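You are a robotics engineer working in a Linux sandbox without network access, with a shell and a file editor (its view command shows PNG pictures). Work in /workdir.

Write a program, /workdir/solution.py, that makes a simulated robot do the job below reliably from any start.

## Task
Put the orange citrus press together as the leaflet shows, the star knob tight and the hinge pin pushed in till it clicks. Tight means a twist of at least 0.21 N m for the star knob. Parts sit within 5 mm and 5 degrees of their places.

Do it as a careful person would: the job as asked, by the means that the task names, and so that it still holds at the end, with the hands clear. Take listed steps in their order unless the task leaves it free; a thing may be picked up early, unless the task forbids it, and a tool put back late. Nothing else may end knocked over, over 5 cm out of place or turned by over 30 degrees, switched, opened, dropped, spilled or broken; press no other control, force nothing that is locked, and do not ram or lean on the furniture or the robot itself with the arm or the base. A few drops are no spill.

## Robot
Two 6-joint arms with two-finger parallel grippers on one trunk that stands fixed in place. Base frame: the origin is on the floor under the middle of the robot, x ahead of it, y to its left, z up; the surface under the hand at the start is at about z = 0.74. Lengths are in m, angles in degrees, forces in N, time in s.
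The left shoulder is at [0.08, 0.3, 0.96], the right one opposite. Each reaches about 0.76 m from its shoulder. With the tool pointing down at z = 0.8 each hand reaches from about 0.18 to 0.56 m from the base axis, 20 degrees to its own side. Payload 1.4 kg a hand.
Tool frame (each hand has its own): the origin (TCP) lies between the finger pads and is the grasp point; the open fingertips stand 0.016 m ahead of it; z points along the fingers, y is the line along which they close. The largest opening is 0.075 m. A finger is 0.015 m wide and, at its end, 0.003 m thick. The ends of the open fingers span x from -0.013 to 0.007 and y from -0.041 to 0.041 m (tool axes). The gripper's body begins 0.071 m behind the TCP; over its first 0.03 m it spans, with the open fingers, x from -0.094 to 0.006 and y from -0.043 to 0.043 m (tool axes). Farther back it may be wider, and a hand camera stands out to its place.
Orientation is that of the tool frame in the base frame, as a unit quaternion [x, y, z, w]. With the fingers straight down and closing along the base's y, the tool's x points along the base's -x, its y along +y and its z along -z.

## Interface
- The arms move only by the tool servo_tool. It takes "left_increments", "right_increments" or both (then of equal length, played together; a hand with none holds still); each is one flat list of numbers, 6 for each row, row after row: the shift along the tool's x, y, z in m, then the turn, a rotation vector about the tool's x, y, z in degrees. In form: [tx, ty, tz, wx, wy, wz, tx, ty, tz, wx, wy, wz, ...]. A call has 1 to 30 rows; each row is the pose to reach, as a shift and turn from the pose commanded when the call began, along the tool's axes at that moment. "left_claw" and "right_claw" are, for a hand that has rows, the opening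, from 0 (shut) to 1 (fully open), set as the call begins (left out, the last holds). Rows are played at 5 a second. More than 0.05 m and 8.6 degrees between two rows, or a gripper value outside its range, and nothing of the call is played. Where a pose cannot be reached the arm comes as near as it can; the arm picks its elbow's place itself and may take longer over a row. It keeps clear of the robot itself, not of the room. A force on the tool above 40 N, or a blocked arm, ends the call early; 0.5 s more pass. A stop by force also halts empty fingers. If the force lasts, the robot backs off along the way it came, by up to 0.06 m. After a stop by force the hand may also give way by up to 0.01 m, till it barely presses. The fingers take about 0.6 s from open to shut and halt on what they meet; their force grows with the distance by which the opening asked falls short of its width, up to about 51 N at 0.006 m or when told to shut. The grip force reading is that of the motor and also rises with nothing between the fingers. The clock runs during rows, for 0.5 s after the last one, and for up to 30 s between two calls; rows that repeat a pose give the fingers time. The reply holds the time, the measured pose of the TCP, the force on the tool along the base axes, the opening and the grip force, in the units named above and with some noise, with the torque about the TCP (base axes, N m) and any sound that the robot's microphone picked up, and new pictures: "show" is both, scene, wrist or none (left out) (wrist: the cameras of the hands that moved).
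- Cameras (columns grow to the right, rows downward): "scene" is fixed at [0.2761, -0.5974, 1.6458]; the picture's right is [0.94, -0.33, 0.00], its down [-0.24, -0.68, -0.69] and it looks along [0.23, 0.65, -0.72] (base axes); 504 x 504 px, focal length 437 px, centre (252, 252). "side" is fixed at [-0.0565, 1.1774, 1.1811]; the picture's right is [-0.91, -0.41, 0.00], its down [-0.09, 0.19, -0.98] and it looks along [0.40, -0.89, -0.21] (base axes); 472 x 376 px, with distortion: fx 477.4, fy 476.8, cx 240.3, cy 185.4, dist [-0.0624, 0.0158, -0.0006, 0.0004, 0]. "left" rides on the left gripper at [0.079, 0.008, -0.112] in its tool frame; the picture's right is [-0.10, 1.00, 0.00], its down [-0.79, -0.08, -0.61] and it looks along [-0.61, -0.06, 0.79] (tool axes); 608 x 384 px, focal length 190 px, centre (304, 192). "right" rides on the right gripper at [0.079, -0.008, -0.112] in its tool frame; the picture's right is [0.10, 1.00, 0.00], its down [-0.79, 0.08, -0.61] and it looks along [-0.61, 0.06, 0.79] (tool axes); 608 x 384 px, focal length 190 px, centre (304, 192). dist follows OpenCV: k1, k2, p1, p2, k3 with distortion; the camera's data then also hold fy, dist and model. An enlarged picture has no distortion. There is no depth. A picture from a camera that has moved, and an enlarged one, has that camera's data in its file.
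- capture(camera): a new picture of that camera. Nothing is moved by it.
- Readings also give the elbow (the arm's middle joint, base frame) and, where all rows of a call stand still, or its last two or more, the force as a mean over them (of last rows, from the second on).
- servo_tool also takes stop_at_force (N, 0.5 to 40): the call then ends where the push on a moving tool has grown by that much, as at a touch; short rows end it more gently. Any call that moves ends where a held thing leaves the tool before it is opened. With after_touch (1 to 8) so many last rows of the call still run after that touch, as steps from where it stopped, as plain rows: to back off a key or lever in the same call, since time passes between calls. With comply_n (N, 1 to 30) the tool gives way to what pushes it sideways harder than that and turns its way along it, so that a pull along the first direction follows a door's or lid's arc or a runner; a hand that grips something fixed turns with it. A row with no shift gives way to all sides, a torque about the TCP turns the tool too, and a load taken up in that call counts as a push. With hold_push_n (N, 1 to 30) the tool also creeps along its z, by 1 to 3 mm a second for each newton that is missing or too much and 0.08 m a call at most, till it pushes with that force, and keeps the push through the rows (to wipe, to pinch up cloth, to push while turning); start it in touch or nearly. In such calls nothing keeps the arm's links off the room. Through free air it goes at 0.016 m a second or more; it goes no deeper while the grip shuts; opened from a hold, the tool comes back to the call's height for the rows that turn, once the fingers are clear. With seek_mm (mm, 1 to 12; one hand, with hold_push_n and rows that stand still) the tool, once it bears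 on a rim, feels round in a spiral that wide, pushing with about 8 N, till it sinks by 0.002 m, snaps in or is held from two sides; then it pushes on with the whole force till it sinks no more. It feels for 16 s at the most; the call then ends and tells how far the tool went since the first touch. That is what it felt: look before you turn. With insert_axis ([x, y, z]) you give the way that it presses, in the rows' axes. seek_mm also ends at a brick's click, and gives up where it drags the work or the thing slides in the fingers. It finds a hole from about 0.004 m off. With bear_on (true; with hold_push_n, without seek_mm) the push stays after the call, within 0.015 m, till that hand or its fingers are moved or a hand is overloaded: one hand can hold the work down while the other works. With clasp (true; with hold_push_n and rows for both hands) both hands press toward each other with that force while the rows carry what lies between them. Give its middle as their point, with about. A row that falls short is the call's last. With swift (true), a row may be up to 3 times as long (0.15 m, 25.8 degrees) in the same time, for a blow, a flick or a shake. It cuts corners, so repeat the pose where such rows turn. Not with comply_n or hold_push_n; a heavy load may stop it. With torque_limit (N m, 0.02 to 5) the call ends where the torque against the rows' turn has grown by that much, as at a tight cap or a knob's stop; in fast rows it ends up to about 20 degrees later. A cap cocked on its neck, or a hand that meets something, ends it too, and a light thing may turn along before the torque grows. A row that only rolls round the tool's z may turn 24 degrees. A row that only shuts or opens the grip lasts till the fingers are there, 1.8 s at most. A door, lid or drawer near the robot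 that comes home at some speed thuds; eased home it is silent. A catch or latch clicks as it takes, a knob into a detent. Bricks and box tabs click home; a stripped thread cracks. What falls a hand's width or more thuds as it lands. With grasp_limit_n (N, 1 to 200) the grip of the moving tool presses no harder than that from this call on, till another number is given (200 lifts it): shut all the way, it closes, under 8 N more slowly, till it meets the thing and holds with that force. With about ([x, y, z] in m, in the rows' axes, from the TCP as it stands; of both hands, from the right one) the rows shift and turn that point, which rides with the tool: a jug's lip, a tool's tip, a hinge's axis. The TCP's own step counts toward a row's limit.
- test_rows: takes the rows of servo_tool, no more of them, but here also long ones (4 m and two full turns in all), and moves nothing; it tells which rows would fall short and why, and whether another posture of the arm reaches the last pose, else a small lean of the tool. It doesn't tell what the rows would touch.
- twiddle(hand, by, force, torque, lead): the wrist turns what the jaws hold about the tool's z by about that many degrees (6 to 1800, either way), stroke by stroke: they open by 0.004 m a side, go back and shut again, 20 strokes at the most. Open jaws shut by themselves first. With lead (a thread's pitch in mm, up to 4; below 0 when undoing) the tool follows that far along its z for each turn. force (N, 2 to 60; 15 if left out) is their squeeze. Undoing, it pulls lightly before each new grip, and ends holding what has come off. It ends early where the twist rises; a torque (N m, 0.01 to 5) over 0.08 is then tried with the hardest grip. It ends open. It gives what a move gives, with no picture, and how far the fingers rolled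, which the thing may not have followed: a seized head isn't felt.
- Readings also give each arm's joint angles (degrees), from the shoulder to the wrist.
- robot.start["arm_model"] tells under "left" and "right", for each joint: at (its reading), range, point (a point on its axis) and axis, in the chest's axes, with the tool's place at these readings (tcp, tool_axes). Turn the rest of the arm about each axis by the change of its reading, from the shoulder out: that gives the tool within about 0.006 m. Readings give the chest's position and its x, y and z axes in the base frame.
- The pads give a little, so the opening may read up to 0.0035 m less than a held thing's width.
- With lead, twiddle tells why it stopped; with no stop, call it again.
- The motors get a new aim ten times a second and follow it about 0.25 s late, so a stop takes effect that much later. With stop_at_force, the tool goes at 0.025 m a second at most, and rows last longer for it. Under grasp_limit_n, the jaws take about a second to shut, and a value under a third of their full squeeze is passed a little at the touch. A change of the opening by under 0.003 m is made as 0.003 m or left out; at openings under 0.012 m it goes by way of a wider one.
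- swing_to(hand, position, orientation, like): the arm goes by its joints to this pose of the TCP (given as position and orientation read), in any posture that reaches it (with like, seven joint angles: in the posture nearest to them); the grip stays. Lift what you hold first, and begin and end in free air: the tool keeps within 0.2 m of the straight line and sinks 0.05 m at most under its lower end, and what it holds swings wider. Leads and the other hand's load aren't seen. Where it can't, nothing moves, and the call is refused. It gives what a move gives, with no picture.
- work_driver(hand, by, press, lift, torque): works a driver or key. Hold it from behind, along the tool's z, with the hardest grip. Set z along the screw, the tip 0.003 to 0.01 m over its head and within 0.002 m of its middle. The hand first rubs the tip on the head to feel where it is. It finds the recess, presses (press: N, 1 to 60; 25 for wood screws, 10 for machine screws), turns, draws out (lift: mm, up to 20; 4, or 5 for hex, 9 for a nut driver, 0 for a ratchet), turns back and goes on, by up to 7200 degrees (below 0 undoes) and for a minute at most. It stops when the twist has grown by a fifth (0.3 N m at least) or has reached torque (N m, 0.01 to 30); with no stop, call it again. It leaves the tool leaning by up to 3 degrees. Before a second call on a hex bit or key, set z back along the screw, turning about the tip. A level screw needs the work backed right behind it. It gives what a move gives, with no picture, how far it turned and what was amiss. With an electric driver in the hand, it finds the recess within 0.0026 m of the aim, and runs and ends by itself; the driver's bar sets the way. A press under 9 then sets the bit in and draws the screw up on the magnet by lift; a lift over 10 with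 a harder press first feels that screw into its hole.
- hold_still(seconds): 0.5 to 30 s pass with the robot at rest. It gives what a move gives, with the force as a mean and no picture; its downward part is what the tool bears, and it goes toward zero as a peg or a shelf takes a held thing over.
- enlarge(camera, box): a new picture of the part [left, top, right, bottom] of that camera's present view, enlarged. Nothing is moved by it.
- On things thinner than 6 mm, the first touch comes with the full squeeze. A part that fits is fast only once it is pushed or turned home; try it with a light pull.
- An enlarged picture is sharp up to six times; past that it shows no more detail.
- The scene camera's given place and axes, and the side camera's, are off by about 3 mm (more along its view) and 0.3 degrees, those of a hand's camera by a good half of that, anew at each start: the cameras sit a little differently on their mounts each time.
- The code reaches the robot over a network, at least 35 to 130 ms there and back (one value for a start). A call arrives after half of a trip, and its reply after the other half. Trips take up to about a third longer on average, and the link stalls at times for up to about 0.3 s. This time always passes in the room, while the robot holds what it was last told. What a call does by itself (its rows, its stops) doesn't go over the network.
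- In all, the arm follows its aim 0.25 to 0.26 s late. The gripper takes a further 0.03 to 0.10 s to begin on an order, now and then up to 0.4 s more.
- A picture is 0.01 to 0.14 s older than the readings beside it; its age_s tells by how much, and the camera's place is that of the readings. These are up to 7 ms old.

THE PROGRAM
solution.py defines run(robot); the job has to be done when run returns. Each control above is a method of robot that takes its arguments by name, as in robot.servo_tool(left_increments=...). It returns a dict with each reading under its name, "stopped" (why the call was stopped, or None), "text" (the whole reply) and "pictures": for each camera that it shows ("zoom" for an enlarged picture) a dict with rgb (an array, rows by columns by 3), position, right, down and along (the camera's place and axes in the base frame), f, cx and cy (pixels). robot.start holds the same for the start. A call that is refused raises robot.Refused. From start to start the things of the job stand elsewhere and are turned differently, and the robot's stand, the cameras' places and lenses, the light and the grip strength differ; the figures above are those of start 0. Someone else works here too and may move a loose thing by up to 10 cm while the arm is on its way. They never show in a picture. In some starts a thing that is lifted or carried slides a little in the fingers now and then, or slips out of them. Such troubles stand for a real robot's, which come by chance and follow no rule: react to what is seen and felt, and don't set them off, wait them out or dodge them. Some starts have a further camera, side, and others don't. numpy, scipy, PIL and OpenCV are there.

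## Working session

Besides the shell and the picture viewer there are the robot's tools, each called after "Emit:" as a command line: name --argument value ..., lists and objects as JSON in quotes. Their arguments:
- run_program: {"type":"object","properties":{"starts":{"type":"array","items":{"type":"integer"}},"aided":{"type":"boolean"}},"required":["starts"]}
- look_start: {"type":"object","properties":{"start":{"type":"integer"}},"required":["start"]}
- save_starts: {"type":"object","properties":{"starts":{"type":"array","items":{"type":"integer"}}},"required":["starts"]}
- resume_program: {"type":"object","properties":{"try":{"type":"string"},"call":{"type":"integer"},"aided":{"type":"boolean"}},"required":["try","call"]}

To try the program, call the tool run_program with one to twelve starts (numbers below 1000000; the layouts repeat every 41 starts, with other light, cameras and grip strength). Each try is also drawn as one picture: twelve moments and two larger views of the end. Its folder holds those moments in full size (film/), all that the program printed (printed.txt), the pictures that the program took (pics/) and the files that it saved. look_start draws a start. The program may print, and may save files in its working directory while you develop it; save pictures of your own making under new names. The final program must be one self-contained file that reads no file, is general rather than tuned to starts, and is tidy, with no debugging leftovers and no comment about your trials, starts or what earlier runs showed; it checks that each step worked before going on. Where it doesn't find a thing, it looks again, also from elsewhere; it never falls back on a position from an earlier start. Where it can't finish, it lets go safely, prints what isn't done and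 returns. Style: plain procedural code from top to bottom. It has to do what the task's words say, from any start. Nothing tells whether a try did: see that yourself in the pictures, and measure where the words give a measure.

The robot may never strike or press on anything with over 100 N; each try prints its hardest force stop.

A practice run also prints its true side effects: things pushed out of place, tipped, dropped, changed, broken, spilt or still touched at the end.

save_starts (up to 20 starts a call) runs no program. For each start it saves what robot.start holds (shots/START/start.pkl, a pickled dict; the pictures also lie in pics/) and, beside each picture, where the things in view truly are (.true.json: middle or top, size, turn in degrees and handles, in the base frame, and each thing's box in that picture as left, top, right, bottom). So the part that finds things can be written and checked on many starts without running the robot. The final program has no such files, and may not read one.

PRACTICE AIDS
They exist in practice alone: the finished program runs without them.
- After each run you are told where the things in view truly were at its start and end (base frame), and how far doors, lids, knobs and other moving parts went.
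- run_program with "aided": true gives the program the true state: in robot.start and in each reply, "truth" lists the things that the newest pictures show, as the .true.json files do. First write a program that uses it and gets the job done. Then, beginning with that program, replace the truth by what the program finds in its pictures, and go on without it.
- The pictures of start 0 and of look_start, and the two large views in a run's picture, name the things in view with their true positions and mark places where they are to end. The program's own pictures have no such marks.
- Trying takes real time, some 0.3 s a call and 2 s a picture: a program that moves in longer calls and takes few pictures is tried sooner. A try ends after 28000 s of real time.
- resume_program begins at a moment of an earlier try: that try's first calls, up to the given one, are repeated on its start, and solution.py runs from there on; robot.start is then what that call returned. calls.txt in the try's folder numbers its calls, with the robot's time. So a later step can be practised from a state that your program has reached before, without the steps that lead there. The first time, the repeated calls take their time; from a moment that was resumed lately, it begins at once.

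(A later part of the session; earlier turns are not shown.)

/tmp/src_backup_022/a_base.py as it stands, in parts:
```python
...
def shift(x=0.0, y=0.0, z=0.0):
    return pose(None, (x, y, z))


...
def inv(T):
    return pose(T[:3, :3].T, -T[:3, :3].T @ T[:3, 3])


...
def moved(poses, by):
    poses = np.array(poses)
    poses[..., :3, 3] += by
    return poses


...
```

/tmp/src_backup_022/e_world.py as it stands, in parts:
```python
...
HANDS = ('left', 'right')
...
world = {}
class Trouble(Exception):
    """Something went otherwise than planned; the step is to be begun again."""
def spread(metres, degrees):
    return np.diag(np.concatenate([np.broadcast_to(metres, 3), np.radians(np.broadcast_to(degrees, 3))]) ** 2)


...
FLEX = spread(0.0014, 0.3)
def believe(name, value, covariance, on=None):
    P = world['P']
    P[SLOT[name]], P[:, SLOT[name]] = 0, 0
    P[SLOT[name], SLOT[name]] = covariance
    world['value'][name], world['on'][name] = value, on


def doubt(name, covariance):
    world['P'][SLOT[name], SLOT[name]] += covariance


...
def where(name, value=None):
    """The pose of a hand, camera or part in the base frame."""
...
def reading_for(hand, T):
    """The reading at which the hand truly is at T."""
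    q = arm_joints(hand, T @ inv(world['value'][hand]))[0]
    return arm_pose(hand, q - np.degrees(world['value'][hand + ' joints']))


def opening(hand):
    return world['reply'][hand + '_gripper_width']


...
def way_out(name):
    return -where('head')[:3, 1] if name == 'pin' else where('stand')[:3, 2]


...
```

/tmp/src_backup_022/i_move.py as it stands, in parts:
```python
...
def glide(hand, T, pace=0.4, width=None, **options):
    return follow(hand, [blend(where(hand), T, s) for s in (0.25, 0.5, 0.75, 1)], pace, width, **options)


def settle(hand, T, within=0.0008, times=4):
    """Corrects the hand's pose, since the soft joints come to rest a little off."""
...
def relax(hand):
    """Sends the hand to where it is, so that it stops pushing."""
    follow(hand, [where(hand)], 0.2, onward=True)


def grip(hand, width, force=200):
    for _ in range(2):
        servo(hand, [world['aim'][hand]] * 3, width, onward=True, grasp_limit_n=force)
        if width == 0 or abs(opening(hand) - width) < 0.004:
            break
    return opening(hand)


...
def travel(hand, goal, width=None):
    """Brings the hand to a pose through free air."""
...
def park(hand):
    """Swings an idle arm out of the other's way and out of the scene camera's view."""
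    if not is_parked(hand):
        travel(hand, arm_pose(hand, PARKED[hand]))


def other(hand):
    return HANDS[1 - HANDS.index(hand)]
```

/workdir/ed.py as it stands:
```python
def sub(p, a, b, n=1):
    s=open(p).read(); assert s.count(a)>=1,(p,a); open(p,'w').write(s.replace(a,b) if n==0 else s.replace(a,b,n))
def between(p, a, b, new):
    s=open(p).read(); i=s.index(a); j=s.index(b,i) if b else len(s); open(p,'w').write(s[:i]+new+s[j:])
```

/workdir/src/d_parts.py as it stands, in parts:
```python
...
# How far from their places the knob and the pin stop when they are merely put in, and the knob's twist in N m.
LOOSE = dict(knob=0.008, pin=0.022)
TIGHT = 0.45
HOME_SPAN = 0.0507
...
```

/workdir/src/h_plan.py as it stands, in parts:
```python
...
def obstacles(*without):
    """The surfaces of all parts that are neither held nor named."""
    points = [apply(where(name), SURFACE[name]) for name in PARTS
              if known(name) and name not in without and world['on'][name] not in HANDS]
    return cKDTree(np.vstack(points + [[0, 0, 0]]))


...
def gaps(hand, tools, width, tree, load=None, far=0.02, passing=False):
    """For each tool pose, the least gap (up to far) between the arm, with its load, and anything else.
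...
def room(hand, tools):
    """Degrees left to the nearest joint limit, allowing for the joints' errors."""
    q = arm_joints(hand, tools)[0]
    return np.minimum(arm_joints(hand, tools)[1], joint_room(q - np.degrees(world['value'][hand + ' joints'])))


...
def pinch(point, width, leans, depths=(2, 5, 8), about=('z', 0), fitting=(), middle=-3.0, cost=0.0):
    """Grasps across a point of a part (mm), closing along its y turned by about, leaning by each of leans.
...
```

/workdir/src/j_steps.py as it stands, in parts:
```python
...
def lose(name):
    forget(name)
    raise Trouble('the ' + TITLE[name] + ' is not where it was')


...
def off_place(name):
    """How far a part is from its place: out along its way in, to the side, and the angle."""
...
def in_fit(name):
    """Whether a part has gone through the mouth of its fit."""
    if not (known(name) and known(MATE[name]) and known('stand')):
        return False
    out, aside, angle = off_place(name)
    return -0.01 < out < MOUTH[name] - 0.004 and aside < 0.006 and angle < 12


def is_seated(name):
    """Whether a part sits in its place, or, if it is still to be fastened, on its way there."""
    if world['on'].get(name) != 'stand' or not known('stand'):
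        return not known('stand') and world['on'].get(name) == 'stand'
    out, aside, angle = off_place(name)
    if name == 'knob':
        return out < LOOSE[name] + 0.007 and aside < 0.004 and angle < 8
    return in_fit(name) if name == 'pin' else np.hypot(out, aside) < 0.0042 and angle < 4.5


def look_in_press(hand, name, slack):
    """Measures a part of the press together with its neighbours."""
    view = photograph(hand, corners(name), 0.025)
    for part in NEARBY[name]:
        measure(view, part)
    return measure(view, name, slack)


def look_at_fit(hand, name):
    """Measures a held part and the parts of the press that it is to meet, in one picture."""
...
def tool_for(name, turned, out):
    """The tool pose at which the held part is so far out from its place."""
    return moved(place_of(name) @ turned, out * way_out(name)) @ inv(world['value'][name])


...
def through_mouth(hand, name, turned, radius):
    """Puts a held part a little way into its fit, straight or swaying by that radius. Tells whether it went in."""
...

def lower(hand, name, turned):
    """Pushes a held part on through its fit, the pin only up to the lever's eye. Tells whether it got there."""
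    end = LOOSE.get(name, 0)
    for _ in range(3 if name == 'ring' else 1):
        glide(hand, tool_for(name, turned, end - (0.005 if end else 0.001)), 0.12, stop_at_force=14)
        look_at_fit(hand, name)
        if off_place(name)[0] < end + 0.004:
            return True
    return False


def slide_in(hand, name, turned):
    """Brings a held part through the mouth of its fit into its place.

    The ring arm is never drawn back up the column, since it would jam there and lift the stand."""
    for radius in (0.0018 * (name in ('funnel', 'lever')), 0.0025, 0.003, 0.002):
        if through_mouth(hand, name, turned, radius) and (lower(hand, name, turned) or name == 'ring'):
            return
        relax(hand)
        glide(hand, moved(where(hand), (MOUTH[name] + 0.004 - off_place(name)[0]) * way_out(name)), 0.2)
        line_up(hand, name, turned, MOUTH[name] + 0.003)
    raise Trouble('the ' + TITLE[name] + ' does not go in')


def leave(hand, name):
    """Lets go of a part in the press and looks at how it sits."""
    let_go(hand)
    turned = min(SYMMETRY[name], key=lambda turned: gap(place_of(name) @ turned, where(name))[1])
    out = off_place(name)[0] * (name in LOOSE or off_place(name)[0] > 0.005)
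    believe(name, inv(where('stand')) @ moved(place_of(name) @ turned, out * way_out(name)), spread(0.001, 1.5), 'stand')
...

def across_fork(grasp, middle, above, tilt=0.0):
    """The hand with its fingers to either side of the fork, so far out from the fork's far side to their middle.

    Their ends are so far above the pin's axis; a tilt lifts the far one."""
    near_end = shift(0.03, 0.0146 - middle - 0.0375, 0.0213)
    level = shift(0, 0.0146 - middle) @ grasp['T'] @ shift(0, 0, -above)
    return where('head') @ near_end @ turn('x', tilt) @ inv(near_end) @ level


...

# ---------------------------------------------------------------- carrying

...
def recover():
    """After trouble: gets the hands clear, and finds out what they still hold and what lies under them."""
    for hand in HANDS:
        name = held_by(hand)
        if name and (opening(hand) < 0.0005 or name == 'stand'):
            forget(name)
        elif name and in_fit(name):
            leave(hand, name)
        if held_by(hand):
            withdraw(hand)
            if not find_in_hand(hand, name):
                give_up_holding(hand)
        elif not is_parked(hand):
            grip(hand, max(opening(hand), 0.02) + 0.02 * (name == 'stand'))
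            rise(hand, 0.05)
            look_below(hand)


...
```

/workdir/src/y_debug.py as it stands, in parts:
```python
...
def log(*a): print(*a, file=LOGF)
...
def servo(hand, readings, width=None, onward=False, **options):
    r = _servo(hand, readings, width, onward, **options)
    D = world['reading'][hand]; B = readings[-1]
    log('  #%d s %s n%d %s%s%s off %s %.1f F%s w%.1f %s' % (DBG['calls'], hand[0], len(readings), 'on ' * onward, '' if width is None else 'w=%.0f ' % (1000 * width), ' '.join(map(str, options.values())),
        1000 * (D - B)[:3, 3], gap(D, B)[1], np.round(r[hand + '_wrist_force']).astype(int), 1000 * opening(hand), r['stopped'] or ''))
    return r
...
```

```bash
cd /workdir && cp -r src /tmp/src_backup_024 && python3 - <<'E'
from ed import sub, between
P='src/j_steps.py'
sub('src/d_parts.py', "LOOSE = dict(knob=0.008, pin=0.022)", "LOOSE = dict(knob=0.008, pin=0.016)")
between(P, "def lower(hand, name, turned):", "def slide_in(", '''def lower(hand, name, turned):
    """Pushes a held part on through its fit. Tells whether it got to its place."""
    for _ in range(3 if name == 'ring' else 1):
        glide(hand, tool_for(name, turned, -0.001), 0.12, stop_at_force=14)
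        look_at_fit(hand, name)
        if off_place(name)[0] < 0.004:
            return True
    return False


def push_through(hand, name, turned):
    """Pushes the held pin on through the lever's eye. Tells whether its tip got to the far ear.

    The push is brisk and short, since a lasting one of that force would tip the stand."""
    for _ in range(3):
        if not is_through():
            settle(hand, tool_for(name, turned, 0.03), 0.001, 2)
            look_at_fit(hand, name)
        servo(hand, [reading_for(hand, tool_for(name, turned, out)) for out in (-0.004, 0.013, 0.013, 0.013)])
        relax(hand)
        doubt(hand, FLEX)
        look_at_fit(hand, name)
        log('   tap', 1000 * off_place(name)[0])
        if off_place(name)[0] < LOOSE[name] + 0.0015:
            break
    return is_through()


''')
sub(P, """    for radius in (0.0018 * (name in ('funnel', 'lever')), 0.0025, 0.003, 0.002):
        if through_mouth(hand, name, turned, radius) and (lower(hand, name, turned) or name == 'ring'):
""", """    push_on = push_through if name == 'pin' else lower
    for radius in (0.0018 * (name in ('funnel', 'lever')), 0.0025, 0.003, 0.002):
        if through_mouth(hand, name, turned, radius) and (push_on(hand, name, turned) or name == 'ring'):
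""")
sub(P, '''def is_seated(name):
''', '''def is_through():
    """Whether the pin is in the lever's eye, where it stays when it is let go."""
    return in_fit('pin') and off_place('pin')[0] < LOOSE['pin'] + 0.004


def is_seated(name):
''')
sub(P, "return in_fit(name) if name == 'pin' else np.hypot", "return is_through() if name == 'pin' else np.hypot")
sub(P, "        elif name and in_fit(name):\n", "        elif name and (is_through() if name == 'pin' else in_fit(name)):\n")
between(P, "def across_fork(", "# ---------------------------------------------------------------- carrying", '''def across_fork(grasp, span, above):
    """Where the fingers, so far apart, meet the pin's head and the fork, with their ends so far above the pin's axis."""
    return where('head') @ shift(0, 0.0146 - span / 2) @ grasp['T'] @ shift(0, 0, -above)


def pin_span():
    """From the end of the pin's head to the far side of the fork."""
    return HOME_SPAN + off_place('pin')[0]


def squeeze(hand, grasp, above):
    """Shuts the fingers in steps, keeping the far one where it is, and opens them. Gives how far apart they stayed."""
    for width in (0.064, 0.055, 0):
        span = max(min(width, pin_span()), HOME_SPAN, opening(hand) - 0.01)
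        servo(hand, [reading_for(hand, across_fork(grasp, span, above))] * 3, width, onward=True)
        if width and opening(hand) > width + 0.004:
            grip(hand, 0)
            break
    span = opening(hand)
    grip(hand, 0.075)
    went = pin_span() - np.clip(span + 0.001, HOME_SPAN, pin_span())
    believe('pin', inv(where('stand')) @ moved(where('pin'), -went * way_out('pin')), spread(0.0015, 2), 'stand')
    return span


def choose_squeeze(above):
    """The hand that can best reach across the fork, and how it does so."""
    tree, ways = obstacles('pin'), []
    for hand in HANDS:
        for grasp in [g for turned in (0, 180) for g in pinch((30, 0, 21.3), 55, (0, 10, 20, 30), (16,), ('z', turned))]:
            tools = np.array([across_fork(grasp, pin_span(), height) for height in (above, 0.04)])
            if gaps(hand, tools, 0.075, tree).min() > 0:
                ways.append((min(room(hand, tools).min(), 8) - 4 * grasp['cost'], hand, grasp))
    if not ways or max(way[0] for way in ways) < -3:
        raise Trouble('no hand can reach the hinge pin')
    return max(ways, key=lambda way: way[0])[1:]


def click_pin():
    """Squeezes the pin home between the fingers, so that the push does not tip the stand.

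    The far finger has to stay just clear of the hole, where the pin's tip comes out."""
    above = 0.0055
    hand, grasp = choose_squeeze(above)
    park(other(hand))
    travel(hand, across_fork(grasp, pin_span(), 0.03), 0.075)
    for _ in range(4):
        for height in (above + 0.012, above + 0.009, above):
            if not look_in_press(hand, 'pin', spread((0.005, 0.001, 0.001), 2)):
                lose('pin')
            settle(hand, across_fork(grasp, pin_span(), height), 0.0006, 3)
        world['heard'] = 0
        span = squeeze(hand, grasp, above)
        log('   squeeze', above, span, world['heard'])
        if world['heard']:
            world['fast'].add('pin')
            break
        above += 0.0015 * (0.054 < span < 0.06) - 0.0015 * (span < 0.045)
    glide(hand, across_fork(grasp, pin_span(), 0.05))
    look_in_press(hand, 'pin', spread((0.005, 0.001, 0.001), 2))
    if 'pin' not in world['fast']:
        raise Trouble('the hinge pin does not click')


''')
E
grep -n "world\['heard'\]\|heard=" src/[a-w]_*.py; cat src/y_debug.py; cat brief.sh; cat src/e_world.py
```

```text
src/e_world.py:156:                 aim={}, heard=0, fast=set(), drags=0, troubles=0, troubled=False, tried=[], far=AREA[1, 0])
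src/i_move.py:18:    world['heard'] += any(sound in reply.get('heard', '') for sound in ('click', 'snap'))
src/j_steps.py:570:        world['heard'] = 0
src/j_steps.py:572:        log('   squeeze', above, span, world['heard'])
src/j_steps.py:573:        if world['heard']:


# ================================================================ debug only
import time, pickle, traceback, copy, os
np.set_printoptions(precision=1, suppress=True, linewidth=220)
LOGF = open('log.txt', 'w', buffering=1)
DBG = dict(n=0, calls=0, truth={}, last=None)
TN = dict(ring='ring arm', head='fork head', lever='press lever', pin='hinge pin', knob='star knob', cone='reamer cone', funnel='juice funnel', stand='citrus press stand', board='parts board')
def log(*a): print(*a, file=LOGF)
def _centre(n):
    V = MESH[n]['V']; lo = V.min(0)
    if n in ('stand', 'cone'): lo[2] = 0
    return (V.max(0) + lo) / 2
def _err(n):
    t = DBG['truth'].get(TN.get(n))
    if t is None or not known(n): return ''
    return 'err %s' % (1000 * (apply(where(n), _centre(n)) - t['centre']))
def _state(): return copy.deepcopy({k: v for k, v in world.items() if k not in ('robot', 'reply')} | dict(reply={k: v for k, v in world['reply'].items() if k not in ('pictures', 'truth')}))
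class _Spy:
    def __init__(s, robot):
        s.robot, s.start, s.Refused = robot, robot.start, robot.Refused
        s.got(robot.start)
    def got(s, reply):
        tr = reply.get('truth'); DBG['t'] = reply.get('time_s', DBG.get('t', 0))
        if DBG['t'] > 1500: raise SystemError('time')
        if tr: DBG['truth'].update({t['name']: t for t in tr})
        for k in reply:
            if k not in DBG.setdefault('keys', set(reply)) and k not in ('pictures', 'truth') and not any(w in k for w in ('joints allow', 'mean force', 'times; it has', 'enlarged', 'fingers rolled', 'strokes', 'stops so far', 'stopped in row')): log('   EXTRA', k, reply[k])
        return reply
    def __getattr__(s, name):
        def call(**k):
            DBG['calls'] += 1
            return s.got(getattr(s.robot, name)(**k))
        return call
_begin = begin
def begin(robot): _begin(_Spy(robot))
_servo = servo
def servo(hand, readings, width=None, onward=False, **options):
    r = _servo(hand, readings, width, onward, **options)
    D = world['reading'][hand]; B = readings[-1]
    log('  #%d s %s n%d %s%s%s off %s %.1f F%s w%.1f %s' % (DBG['calls'], hand[0], len(readings), 'on ' * onward, '' if width is None else 'w=%.0f ' % (1000 * width), ' '.join(map(str, options.values())),
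        1000 * (D - B)[:3, 3], gap(D, B)[1], np.round(r[hand + '_wrist_force']).astype(int), 1000 * opening(hand), r['stopped'] or ''))
    return r
_enlarged = enlarged
def enlarged(camera, box):
    v = _enlarged(camera, box); v['id'] = DBG['calls']
    cv2.imwrite('v%03d.jpg' % v['id'], v['rgb'][..., ::-1], [1, 97])
    return v
_best_fit = best_fit
def best_fit(view, name, slack=0.0):
    t = time.process_time(); DBG['n'] += 1
    with open('fits.pkl', 'ab') as f: pickle.dump((DBG['n'], {k: view[k] for k in ('f', 'centre', 'size', 'camera', 'frame', 'id')}, name, slack, _state()), f)
    fit = _best_fit(view, name, slack); fit['n'] = DBG['n']; fit['T_'] = fit['T']
    log('  m%d #%d %s %s%s %s sc%.2f ev%.0f su%.0f co%.2f len%.0f d%s%s %.1fs' % (DBG['n'], view['id'], view['frame'][0], name, '~' * int(np.ndim(slack) > 0), 'ok' if convincing(fit) else 'NO', fit['score'], fit['evidence'], fit['surprise'], fit['colour'], 1000 * fit['length'], 1000 * fit['offset'][:3], np.degrees(fit['offset'][3:]), time.process_time() - t))
    return fit
_learn = learn
def learn(name, fit):
    _learn(name, fit)
    log('    learn m%d %s %s' % (fit['n'], _err(name), 'off %.1f %.1f %.1f' % tuple(np.array(off_place(name)) * (1000, 1000, 1)) if name in MATE and known(MATE[name]) and known('stand') and np.linalg.norm((where(name) - place_of(name))[:3, 3]) < 0.13 else ''))
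def _traced(name):
    f = globals()[name]
    def g(*a, **k):
        short = [x if isinstance(x, str) else ('lean%.0f w%.0f' % (np.degrees(np.arccos(-x['T'][2, 2])), 1000 * x['width']) if isinstance(x, dict) and 'T' in x else '%.4g' % x if isinstance(x, float) else '.') for x in a]
        log('%s(%s) #%d' % (name, ' '.join(short), DBG['calls'])); t = time.process_time()
        if name == 'next_step':
            with open('steps.pkl', 'ab') as h: pickle.dump((DBG['calls'], _state()), h)
        r = f(*a, **k)
        if name.startswith(('choose', 'find')) and time.process_time() - t > 3: log('   cpu %.1fs' % (time.process_time() - t))
        return r
    globals()[name] = g
for _n in 'look_below reach_round_pin tighten start_thread next_step take put_down put_aside move_stand line_up bring slide_in wiggle_in leave find survey screw_down click_pin recover find_in_hand give_up_holding'.split():
    if _n in globals(): _traced(_n)
_run = run
def run(robot):
    t = time.time()
    try: _run(robot)
    except SystemError as e: log('STOP', e)
    except Exception:
        log(traceback.format_exc()); print(traceback.format_exc()[-200:])
    log('END calls', DBG['calls'], 'sim %.0fs' % DBG['t'], 'fast', sorted(world['fast']), 'real %.0fs cpu %.0fs' % (time.time() - t, time.process_time()), 'fitted', [n for n in PARTS if world['on'].get(n) == 'stand'])
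#!/bin/bash
# brief.sh RUNNO [starts]: troubles and ends
r=$1; shift
for d in $(if [ $# = 0 ]; then ls -d /workdir/runs/${r}_*; else for s in "$@"; do echo /workdir/runs/${r}_start$s; done; fi); do echo "== $(basename $d)"; grep -v '^  ' $d/log.txt | grep -v '^next_step\|^line_up\|^find(\|^bring\|^slide_in\|^leave\|^move_stand\|^recover\|^survey\|^start_thr' | sed 's/(left /(l /;s/(right /(r /;s/ \.//g;s/^wiggle_in.*/~/;s/^take//;s/ w[0-9]*)/)/;s/^put_down.*#/v/;s/ lean/ /;s/TROUBLE the /!!/;s/ is not where it was/ lost/;s/^tighten.*#/tight/;s/) #/)/' | tr '\n' ' ' | cut -c1-1100; echo; done


# ---------------------------------------------------------------- what is believed, and how firmly
# One Kalman filter holds the arms' joint errors, what else sets each hand off its reading, the cameras' mounts
# and the parts. Each pose is kept in the frame of what carries it: the room (None), a hand or the stand.

HANDS = ('left', 'right')
UNKNOWNS = [hand + what for hand in HANDS for what in (' joints', '', ' camera')] + ['scene camera', 'board', *PARTS]
SLOT = {name: slice(6 * k, 6 * k + 6) for k, name in enumerate(UNKNOWNS)}
world = {}


class Trouble(Exception):
    """Something went otherwise than planned; the step is to be begun again."""


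def spread(metres, degrees):
    return np.diag(np.concatenate([np.broadcast_to(metres, 3), np.radians(np.broadcast_to(degrees, 3))]) ** 2)


def in_axes_of(T, covariance):
    R = np.kron(np.eye(2), T[:3, :3])
    return R.T @ covariance @ R


FLEX = spread(0.0014, 0.3)


def believe(name, value, covariance, on=None):
    P = world['P']
    P[SLOT[name]], P[:, SLOT[name]] = 0, 0
    P[SLOT[name], SLOT[name]] = covariance
    world['value'][name], world['on'][name] = value, on


def doubt(name, covariance):
    world['P'][SLOT[name], SLOT[name]] += covariance


def forget(name):
    world['value'].pop(name, None)
    world['on'].pop(name, None)


def known(name):
    return name in world['value'] and (world['on'][name] != 'stand' or known('stand'))


def loose_parts():
    return [name for name in PARTS[1:] if known(name) and world['on'][name] is None]


def where(name, value=None):
    """The pose of a hand, camera or part in the base frame."""
    value = value or world['value']
    if name is None:
        return np.eye(4)
    if name in HANDS:
        return arm_pose(name, world['joints'][name] + np.degrees(value[name + ' joints'])) @ value[name]
    return where(world['on'][name], value) @ value[name]


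def bearers(name):
    if name is None:
        return []
    return [name, name + ' joints'] if name in HANDS else [name] + bearers(world['on'][name])


def changed(name, value, x):
    return value + x if name.endswith('joints') else nudge(value, x)


def relation(frame, name):
    """The pose of a thing in a frame, and how it changes with each unknown."""
    T = inv(where(frame)) @ where(name)
    H = np.zeros((6, len(world['P'])))
    for key in set(bearers(frame)) ^ set(bearers(name)):
        for k, x in enumerate(1e-4 * np.eye(6)):
            value = {**world['value'], key: changed(key, world['value'][key], x)}
            H[:, SLOT[key].start + k] = offset_of(T, inv(where(frame, value)) @ where(name, value)) / 1e-4
    return T, H


def absorb(H, S, offset, information):
    """Takes in that a relation, expected with covariance S, turned out to lie at this offset."""
    gain = np.linalg.solve(S, H @ world['P']).T
    x = gain @ offset
    P = world['P'] - gain @ (S - np.linalg.inv(np.linalg.inv(S) + information)) @ gain.T
    world['P'] = (P + P.T) / 2
    for name, value in world['value'].items():
        world['value'][name] = changed(name, value, x[SLOT[name]])


def insist(name, point, height, within):
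    """Takes in that a point of a part is at this height."""
    T, H = relation(None, name)
    S = H @ world['P'] @ H.T
    g = np.concatenate([T[2, :3], np.cross(point, T[2, :3])])
    absorb(H, S, S @ g * (height - apply(T, point)[2]) / (g @ S @ g + within ** 2), np.outer(g, g) / within ** 2)


def relabel(name, turned):
    """Describes a part by another of the poses that look the same."""
    R = np.kron(np.eye(2), turned[:3, :3])
    world['value'][name] = world['value'][name] @ turned
    world['P'][SLOT[name]] = R.T @ world['P'][SLOT[name]]
    world['P'][:, SLOT[name]] = world['P'][:, SLOT[name]] @ R


def note_reading(hand, reading):
    """Takes in where a hand reads. The farther its arm went, the less is known of its flex."""
    q = arm_joints(hand, reading)[0]
    went = np.linalg.norm(q - world['joints'].get(hand, q))
    world['reading'][hand], world['joints'][hand] = reading, q
    if went > 0.3:
        kept = np.exp(-went / 150)
        world['value'][hand] = blend(np.eye(4), world['value'][hand], kept)
        world['P'][SLOT[hand]] *= kept
        world['P'][:, SLOT[hand]] *= kept
        doubt(hand, (1 - kept ** 2) * FLEX)


def note(reply):
    world['reply'] = reply
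    for hand in HANDS:
        note_reading(hand, pose(Rotation.from_quat(reply[hand + '_orientation']).as_matrix(), reply[hand + '_position']))
    return reply


def reading_for(hand, T):
    """The reading at which the hand truly is at T."""
    q = arm_joints(hand, T @ inv(world['value'][hand]))[0]
    return arm_pose(hand, q - np.degrees(world['value'][hand + ' joints']))


def opening(hand):
    return world['reply'][hand + '_gripper_width']


def place_of(name):
    """Where a part belongs now, in the base frame."""
    return where(MATE[name]) @ inv(PLACE[MATE[name]]) @ PLACE[name]


def way_out(name):
    return -where('head')[:3, 1] if name == 'pin' else where('stand')[:3, 2]


def held_by(hand):
    return next((name for name in PARTS if world['on'].get(name) == hand), None)


def begin(robot):
    world.clear()
    world.update(robot=robot, P=np.zeros((6 * len(UNKNOWNS),) * 2), value={}, on={}, reading={}, joints={}, lens={},
                 aim={}, heard=0, fast=set(), drags=0, troubles=0, troubled=False, tried=[], far=AREA[1, 0])
    note(robot.start)
    world['aim'].update(world['reading'])
    for camera in ('scene',) + HANDS:
        view = as_view(robot.start['pictures'][camera])
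        world['lens'][camera] = {key: view[key] for key in ('f', 'centre', 'size')}
        if camera == 'scene':
            believe('scene camera', view['camera'], spread((0.002, 0.002, 0.005), 0.25))
        else:
            believe(camera + ' joints', np.zeros(6), np.eye(6) * np.radians(1.3) ** 2)
            believe(camera, np.eye(4), FLEX)
            world['lens'][camera]['mount'] = mount = inv(world['reading'][camera]) @ view['camera']
            believe(camera + ' camera', mount, spread(0.0011, 0.13), camera)
```

```bash
cd /workdir && cat src/f_look.py src/g_search.py
```

```text
# ---------------------------------------------------------------- looking at things

def photograph(camera, points, margin=0.01):
    """An enlarged picture that takes in these points of the base frame, or None if they are out of view."""
    lens = world['lens'][camera]
    P = apply(inv(where(camera + ' camera')), points)
    P = P[P[:, 2] > 0.03]
    if not len(P):
        return None
    uv, pad = project(lens, P), margin * lens['f'] / P[:, 2:]
    low, high = np.maximum((uv - pad).min(0), 0), np.minimum((uv + pad).max(0), lens['size'])
    if (high - low < 4).any():
        return None
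    half = lens['size'] * np.clip(((high - low) / lens['size']).max(), 1 / 6, 1) / 2
    middle = np.clip((low + high) / 2, half, lens['size'] - half)
    box = [int(round(v)) for v in (*(middle - half), *(middle + half))]
    return enlarged(camera, box)


def enlarged(camera, box):
    view = as_view(world['robot'].enlarge(camera=camera, box=box)['pictures']['zoom'])
    view['frame'] = camera + ' camera'
    if camera in HANDS:
        note_reading(camera, view['camera'] @ inv(world['lens'][camera]['mount']))
    return view


def whole_view(camera):
    return enlarged(camera, [0, 0, *map(int, world['lens'][camera]['size'])])


def arm_links(hand, q):
    """Points along the arm's links, from the shoulder to the gripper's motor, for one or many postures."""
    az, a2, a3, pitch = np.radians([q[..., 0], q[..., 1], q[..., 1] + q[..., 2] - ELBOW_BEND, q[..., 1:4].sum(-1)])
    flat = np.stack([np.cos(az), np.sin(az), 0 * az], -1)
    points = [SHOULDER[hand] + SHOULDER_OUT * flat]
    for length, a, n in ((UPPER_ARM, a2, 4), (FOREARM, a3, 6), (WRIST_LINK, pitch, 2)):
        for _ in range(n):
            points.append(points[-1] + length / n * (np.sin(a)[..., None] * flat + np.cos(a)[..., None] * UP))
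    return np.stack(points, -2)


def arm_bodies(hand):
    """An arm as meshes with their poses, for what it hides."""
    links = arm_links(hand, world['joints'][hand])[[0, 4, 10, 12]]
    solids = []
    for a, b in zip(links, links[1:]):
        along = Rotation.align_vectors([b - a], [UP])[0].as_matrix()
        length = 1000 * np.linalg.norm(b - a)
        solids.append(lathe([(48, -30), (48, length + 30)], HIDING, place=pose(along, a), n=6))
    return [(gripper_mesh(opening(hand)), where(hand)), (mesh(*solids), np.eye(4))]


def in_front(view, name):
    """The bodies that may hide a part or lie behind it, with their poses in the camera's frame."""
    to_camera = inv(where(view['frame']))
    bodies = [(MESH[other], where(other)) for other in PARTS if other != name and known(other)] + [(SLAB, np.eye(4))]
    for hand in HANDS:
        bodies += arm_bodies(hand)[:1 if view['frame'].startswith(hand) else 2]
    own = project(view, apply(to_camera @ where(name), MESH[name]['V']))
    low, high = np.maximum(own.min(0) - 20, 0), np.minimum(own.max(0) + 20, view['size'])
    near = []
    for m, T in bodies:
        uv = project(view, apply(to_camera @ T, m['V']))
        if (uv.max(0) > low).all() and (uv.min(0) < high).all():
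            near.append((m, to_camera @ T))
    return near


def colour_match(view, m, T, others):
    """The share of a mesh's visible surface that has its colour in the picture."""
    shape = template(view, m, T, others, patches=60)
    if shape is None:
        return 0.0
    patch = shape['first'] >= 24
    u, v = np.clip(project(view, apply(T, shape['points'][patch])), 0, view['size'] - 1).astype(int).T
    if 'colours' not in view:
        view['colours'] = np.array(colour_maps(view['layers']))
    return view['colours'][shape['first'][patch] - 24, v, u].mean()


def best_fit(view, name, slack=0.0):
    """The best of several fits of a part that may have shifted by the covariance slack.

    Its score is the share of its edges that the picture bears out; its evidence also counts how much of it is
    seen and how far it is from where it was expected."""
    m, others = MESH[name], in_front(view, name)
    T0, H = relation(view['frame'], name)
    S = H @ world['P'] @ H.T + in_axes_of(T0, spread((0.00015, 0.00015, 0.003 * abs(T0[2, 3])), 0.15)) + slack
    size = np.sqrt(np.diag(S)[:3].max() + np.diag(S)[3:].max() * np.ptp(m['V']) ** 2 / 16)
    starts = [(T0, np.clip(2.5 * size, 0.002, 0.008))]
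    if size > 0.0012:
        starts += [(T, min(2 * size, 0.004)) for T in likely_starts(view, m, T0, S, others, 3 if size < 0.004 else 6)]
    fits = []
    for start, reach in starts:
        T, information, score, length = fit_edges(view, m, T0, S, others, reach, start, 250)
        d = offset_of(T0, T)
        fits.append(dict(T=T, H=H, S=S, offset=d, information=information, score=score, length=length,
                         surprise=0.5 * d @ np.linalg.solve(S, d), slack=slack))
    weight = min(np.median([f['length'] for f in fits]), 0.6) / 0.004
    for f in fits:
        f['evidence'] = min(weight, f['length'] / 0.003) * (f['score'] - 0.15) - f['surprise']
    best = max(fits, key=lambda f: f['evidence'])
    best['colour'] = colour_match(view, m, best['T'], others)
    return best


def convincing(fit):
    return fit['score'] > 0.3 and fit['evidence'] > 4 and fit['colour'] > max(0.3, 0.55 - 0.008 * fit['evidence'])


def learn(name, fit):
    doubt(name, fit['slack'])
    absorb(fit['H'], fit['S'], fit['offset'], fit['information'])


def measure(view, name, unless=None):
    """Fits a part to a picture and learns from it. With unless, the part may have shifted by that covariance."""
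    if view is None or not known(name):
        return False
    fit = best_fit(view, name)
    if unless is not None:
        loose = best_fit(view, name, unless)
        if convincing(loose) and (not convincing(fit) or loose['evidence'] > fit['evidence'] + 4):
            fit = loose
    if convincing(fit):
        learn(name, fit)
    return convincing(fit)


def in_sight(view, name):
    """Whether a picture should show so much of a part that it means something if the part is not found there."""
    samples = view and outline(view, MESH[name], inv(where(view['frame'])) @ where(name), in_front(view, name), 100)
    return bool(samples) and samples['length'] @ samples['weight'] > 0.065


def corners(name):
    return apply(where(name), MESH[name]['shell'])


# ---------------------------------------------------------------- searching

PLAN_PIXEL = 0.0014
AREA = np.array([(0.15, -0.52), (0.76, 0.46)])
TEMPLATES = {}


def plan_view(views, area):
    """Pictures from one camera, joined and redrawn as if it looked straight down on the table."""
    eye = where(views[0]['frame'])
    size = np.ceil((area[1] - area[0])[::-1] / PLAN_PIXEL).astype(int)
    plan = dict(camera=pose(np.array([[0, -1, 0], [-1, 0, 0], [0, 0, -1.0]]), eye[:3, 3]), size=size,
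                f=(eye[2, 3] - BOARD_TOP) / PLAN_PIXEL, centre=(area[1] - eye[:2, 3])[::-1] / PLAN_PIXEL)
    u, v = np.meshgrid(np.arange(size[0]), np.arange(size[1]))
    P = apply(inv(eye), np.stack([area[1, 0] - PLAN_PIXEL * v, area[1, 1] - PLAN_PIXEL * u, BOARD_TOP + 0 * u], -1))
    total, weight = np.zeros((*u.shape, 3), np.float32), np.zeros(u.shape, np.float32)
    for view in views:
        uv = project(view, P).astype(np.float32)
        inside = np.clip(np.minimum(uv, view['size'] - 1 - uv).min(-1), 0, 15) * (P[..., 2] > 0.02)
        blur = max(0.3, 0.3 * PLAN_PIXEL * view['f'] / np.median(P[..., 2].clip(0.1)))
        total += inside[..., None] * cv2.remap(cv2.GaussianBlur(view['rgb'], (0, 0), blur), uv, None, cv2.INTER_CUBIC)
        weight += inside
    plan['seen'] = weight > 0
    rgb = total / np.maximum(weight, 1e-3)[..., None]
    rgb[~plan['seen']] = np.median(rgb[plan['seen']], 0) if plan['seen'].any() else 0
    plan.update(rgb=rgb, layers=layers_of(rgb, 0.6), area=area)
    plan['lens'], plan['maps'] = resampled(plan, 1, 150)
    return plan


def template_from(name, rest, azimuth, elevation):
    """The template of a part that lies in a given way, for a direction of view."""
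    key = name, rest, round(azimuth / 15) % 24, round(elevation / 12)
    if key not in TEMPLATES:
        eye = turn('z', 15 * key[2]) @ turn('y', -90 - 12 * key[3]) @ shift(0, 0, -0.7)
        m = MESH.get(name + ' base', MESH[name])
        TEMPLATES[key] = template(dict(f=1000, centre=np.zeros(2)), m, inv(eye) @ rest_pose(name, rest), clip=False)
    return TEMPLATES[key]


def candidates(plan, name, rests, count):
    """The poses on the table at which a part's templates match a plan view best."""
    eye, to_camera = plan['camera'][:3, 3], inv(plan['camera'])
    tile = min(0.14 * (eye[2] - TABLE), 0.11)
    radius = np.ptp(MESH[name]['V'], axis=0)[:2].max() / 2
    colour = dict(knob=BLACK, pin=BLACK, funnel=STEEL, cone=STEEL, board=GREY).get(name, ORANGE)
    hint = cv2.blur(plan['maps'][24 + colour, 150:-150, 150:-150] * plan['seen'], (6, 6)) > 170
    near_hint = cv2.distanceTransform(np.uint8(~hint), cv2.DIST_L2, 3) * PLAN_PIXEL
    found = []
    for rest in rests:
        lie = rest_pose(name, rest)
        height = min(apply(lie, MESH[name]['V'])[:, 2].max(), 0.07) / 2 * (name != 'stand')
        period = 360 / len(SYMMETRY[name]) if rest in ((0, 0), (180, 0)) and name != 'pin' else 360
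        period = 180 if name == 'board' else period
        yaws = np.arange(0, period, 15 if name == 'funnel' else 4 if name == 'cone' and period < 360 else 0.36 / radius)
        yaws -= 90 * (name == 'board')
        level = TABLE if name in ('stand', 'board') else BOARD_TOP
        turned = np.array([turn('z', yaw) @ lie for yaw in yaws])
        for x in np.arange(plan['area'][0, 0] + tile / 2, plan['area'][1, 0], tile):
            for y in np.arange(plan['area'][0, 1] + tile / 2, plan['area'][1, 1], tile):
                u, v = np.clip(project(plan, apply(to_camera, [x, y, level + height])), 0, plan['size'] - 1).astype(int)
                sight = eye - (x, y, level)
                elevation = np.degrees(np.arcsin(unit(sight)[2]))
                if near_hint[v, u] > 0.7 * (tile + radius) or elevation < 22:
                    continue
                azimuth = np.degrees(np.arctan2(sight[1], sight[0]))
                shapes = [template_from(name, rest, azimuth - yaw, elevation) for yaw in yaws]
                poses = moved(turned, (x, y, level))
                pixel = PLAN_PIXEL * (eye[2] - level - height) / (eye[2] - BOARD_TOP)
                scores, steps = match(plan['lens'], plan['maps'], shapes, to_camera @ poses, tile / 2 / pixel, 2)
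                for _ in range(count // 3):
                    k, v, u = np.unravel_index(scores.argmax(), scores.shape)
                    found.append((scores[k, v, u] - 0.02 * (rest != (0, 0)), moved(poses[k], -pixel * np.array([steps[v], steps[u], 0]))))
                    scores[k, max(v - 3, 0):v + 4, max(u - 3, 0):u + 4] = 0
    found.sort(key=lambda f: -f[0])
    best = []
    for score, T in found:
        if len(best) == count:
            break
        if name not in ('stand', 'board') and not over_board(middle_of(name, T)):
            T = moved(T, (TABLE - BOARD_TOP) * (T[:3, 3] - eye) / (T[2, 3] - eye[2]))
        alike = [np.linalg.norm(middle_of(name, T) - middle_of(name, B)) < 0.012
                 and min(gap(T @ turned, B)[1] for turned in SYMMETRY[name]) < 18 for B in best]
        if not any(alike) and not overlaps(name, T):
            best.append(T)
    return best


def overlaps(name, T):
    """Whether a part at T would take up the room of another one."""
    if name == 'board':
        return False
    near = obstacles(name).query(apply(T, MESH[name]['shell']), distance_upper_bound=0.005)[0]
    return np.isfinite(near).mean() > 0.12


def resting(name, T, metres=0.004, degrees=5):
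    """How surely a part is at T, given that it lies there."""
    if name in ('stand', 'board'):
        return in_axes_of(T, spread((metres, metres, 0.0005), (0.15, 0.15, degrees / 2)))
    feet = apply(T, MESH[name]['shell'])
    on_board = over_board(feet[feet[:, 2] < feet[:, 2].min() + 0.012], -0.005)
    level = known('board') and on_board.all() and (tilt_of(T) < 4 or tilt_of(T) > 176)
    tip = 6 if not level else 1.5
    rolled = spread(0, (0, 0, 12 * (name == 'knob')))
    return rolled + in_axes_of(T, spread((metres, metres, 0.0015 if level else 0.004), (tip, tip, degrees)))


def close_up(camera, name, views):
    """An enlarged picture of where a part is believed to be: one of these views if it will do, else a new one."""
    for view in views:
        uv = project(view, apply(inv(where(view['frame'])), corners(name)))
        if (uv > 10).all() and (uv < view['size'] - 10).all():
            return view
    view = photograph(camera, corners(name), 0.025)
    views += [view] if view else []
    return view


def find(camera, plan, name, rests, least):
    """Looks closely at the places in a plan view where a part may be, and takes the best if it is convincing."""
    views, best = [], None
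    for T in candidates(plan, name, rests, 24 if name == 'knob' else 7):
        if best and best['worth'] > least + 0.15 and np.linalg.norm(middle_of(name, T) - middle_of(name, best['guess'])) > 0.06:
            continue
        believe(name, T, resting(name, T))
        view = close_up(camera, name, views)
        fit = best_fit(view, name) if view else None
        if fit and convincing(fit):
            whole = outline(view, MESH[name], fit['T'], clip=False)
            seen = min(1.0, 1.5 * fit['length'] / (whole['length'] @ whole['weight']))
            fit.update(guess=T, worth=seen * fit['score'] * fit['colour'] - 0.004 * fit['surprise'])
            best = fit if best is None or fit['worth'] > best['worth'] else best
    forget(name)
    if best and best['worth'] > least:
        believe(name, best['guess'], resting(name, best['guess']))
        learn(name, best)
        if name not in ('stand', 'board'):
            rest_on_floor(name)
    return known(name)


def rest_on_floor(name):
    P = apply(where(name), SURFACE[name])
    floor = np.where(over_board(P, -0.003), BOARD_TOP, TABLE)
    k = (P[:, 2] - floor).argmin()
    insist(name, SURFACE[name][k], floor[k], 0.002)


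def middle_of(name, T):
    return apply(T, (MESH[name]['V'].min(0) + MESH[name]['V'].max(0)) / 2)
```

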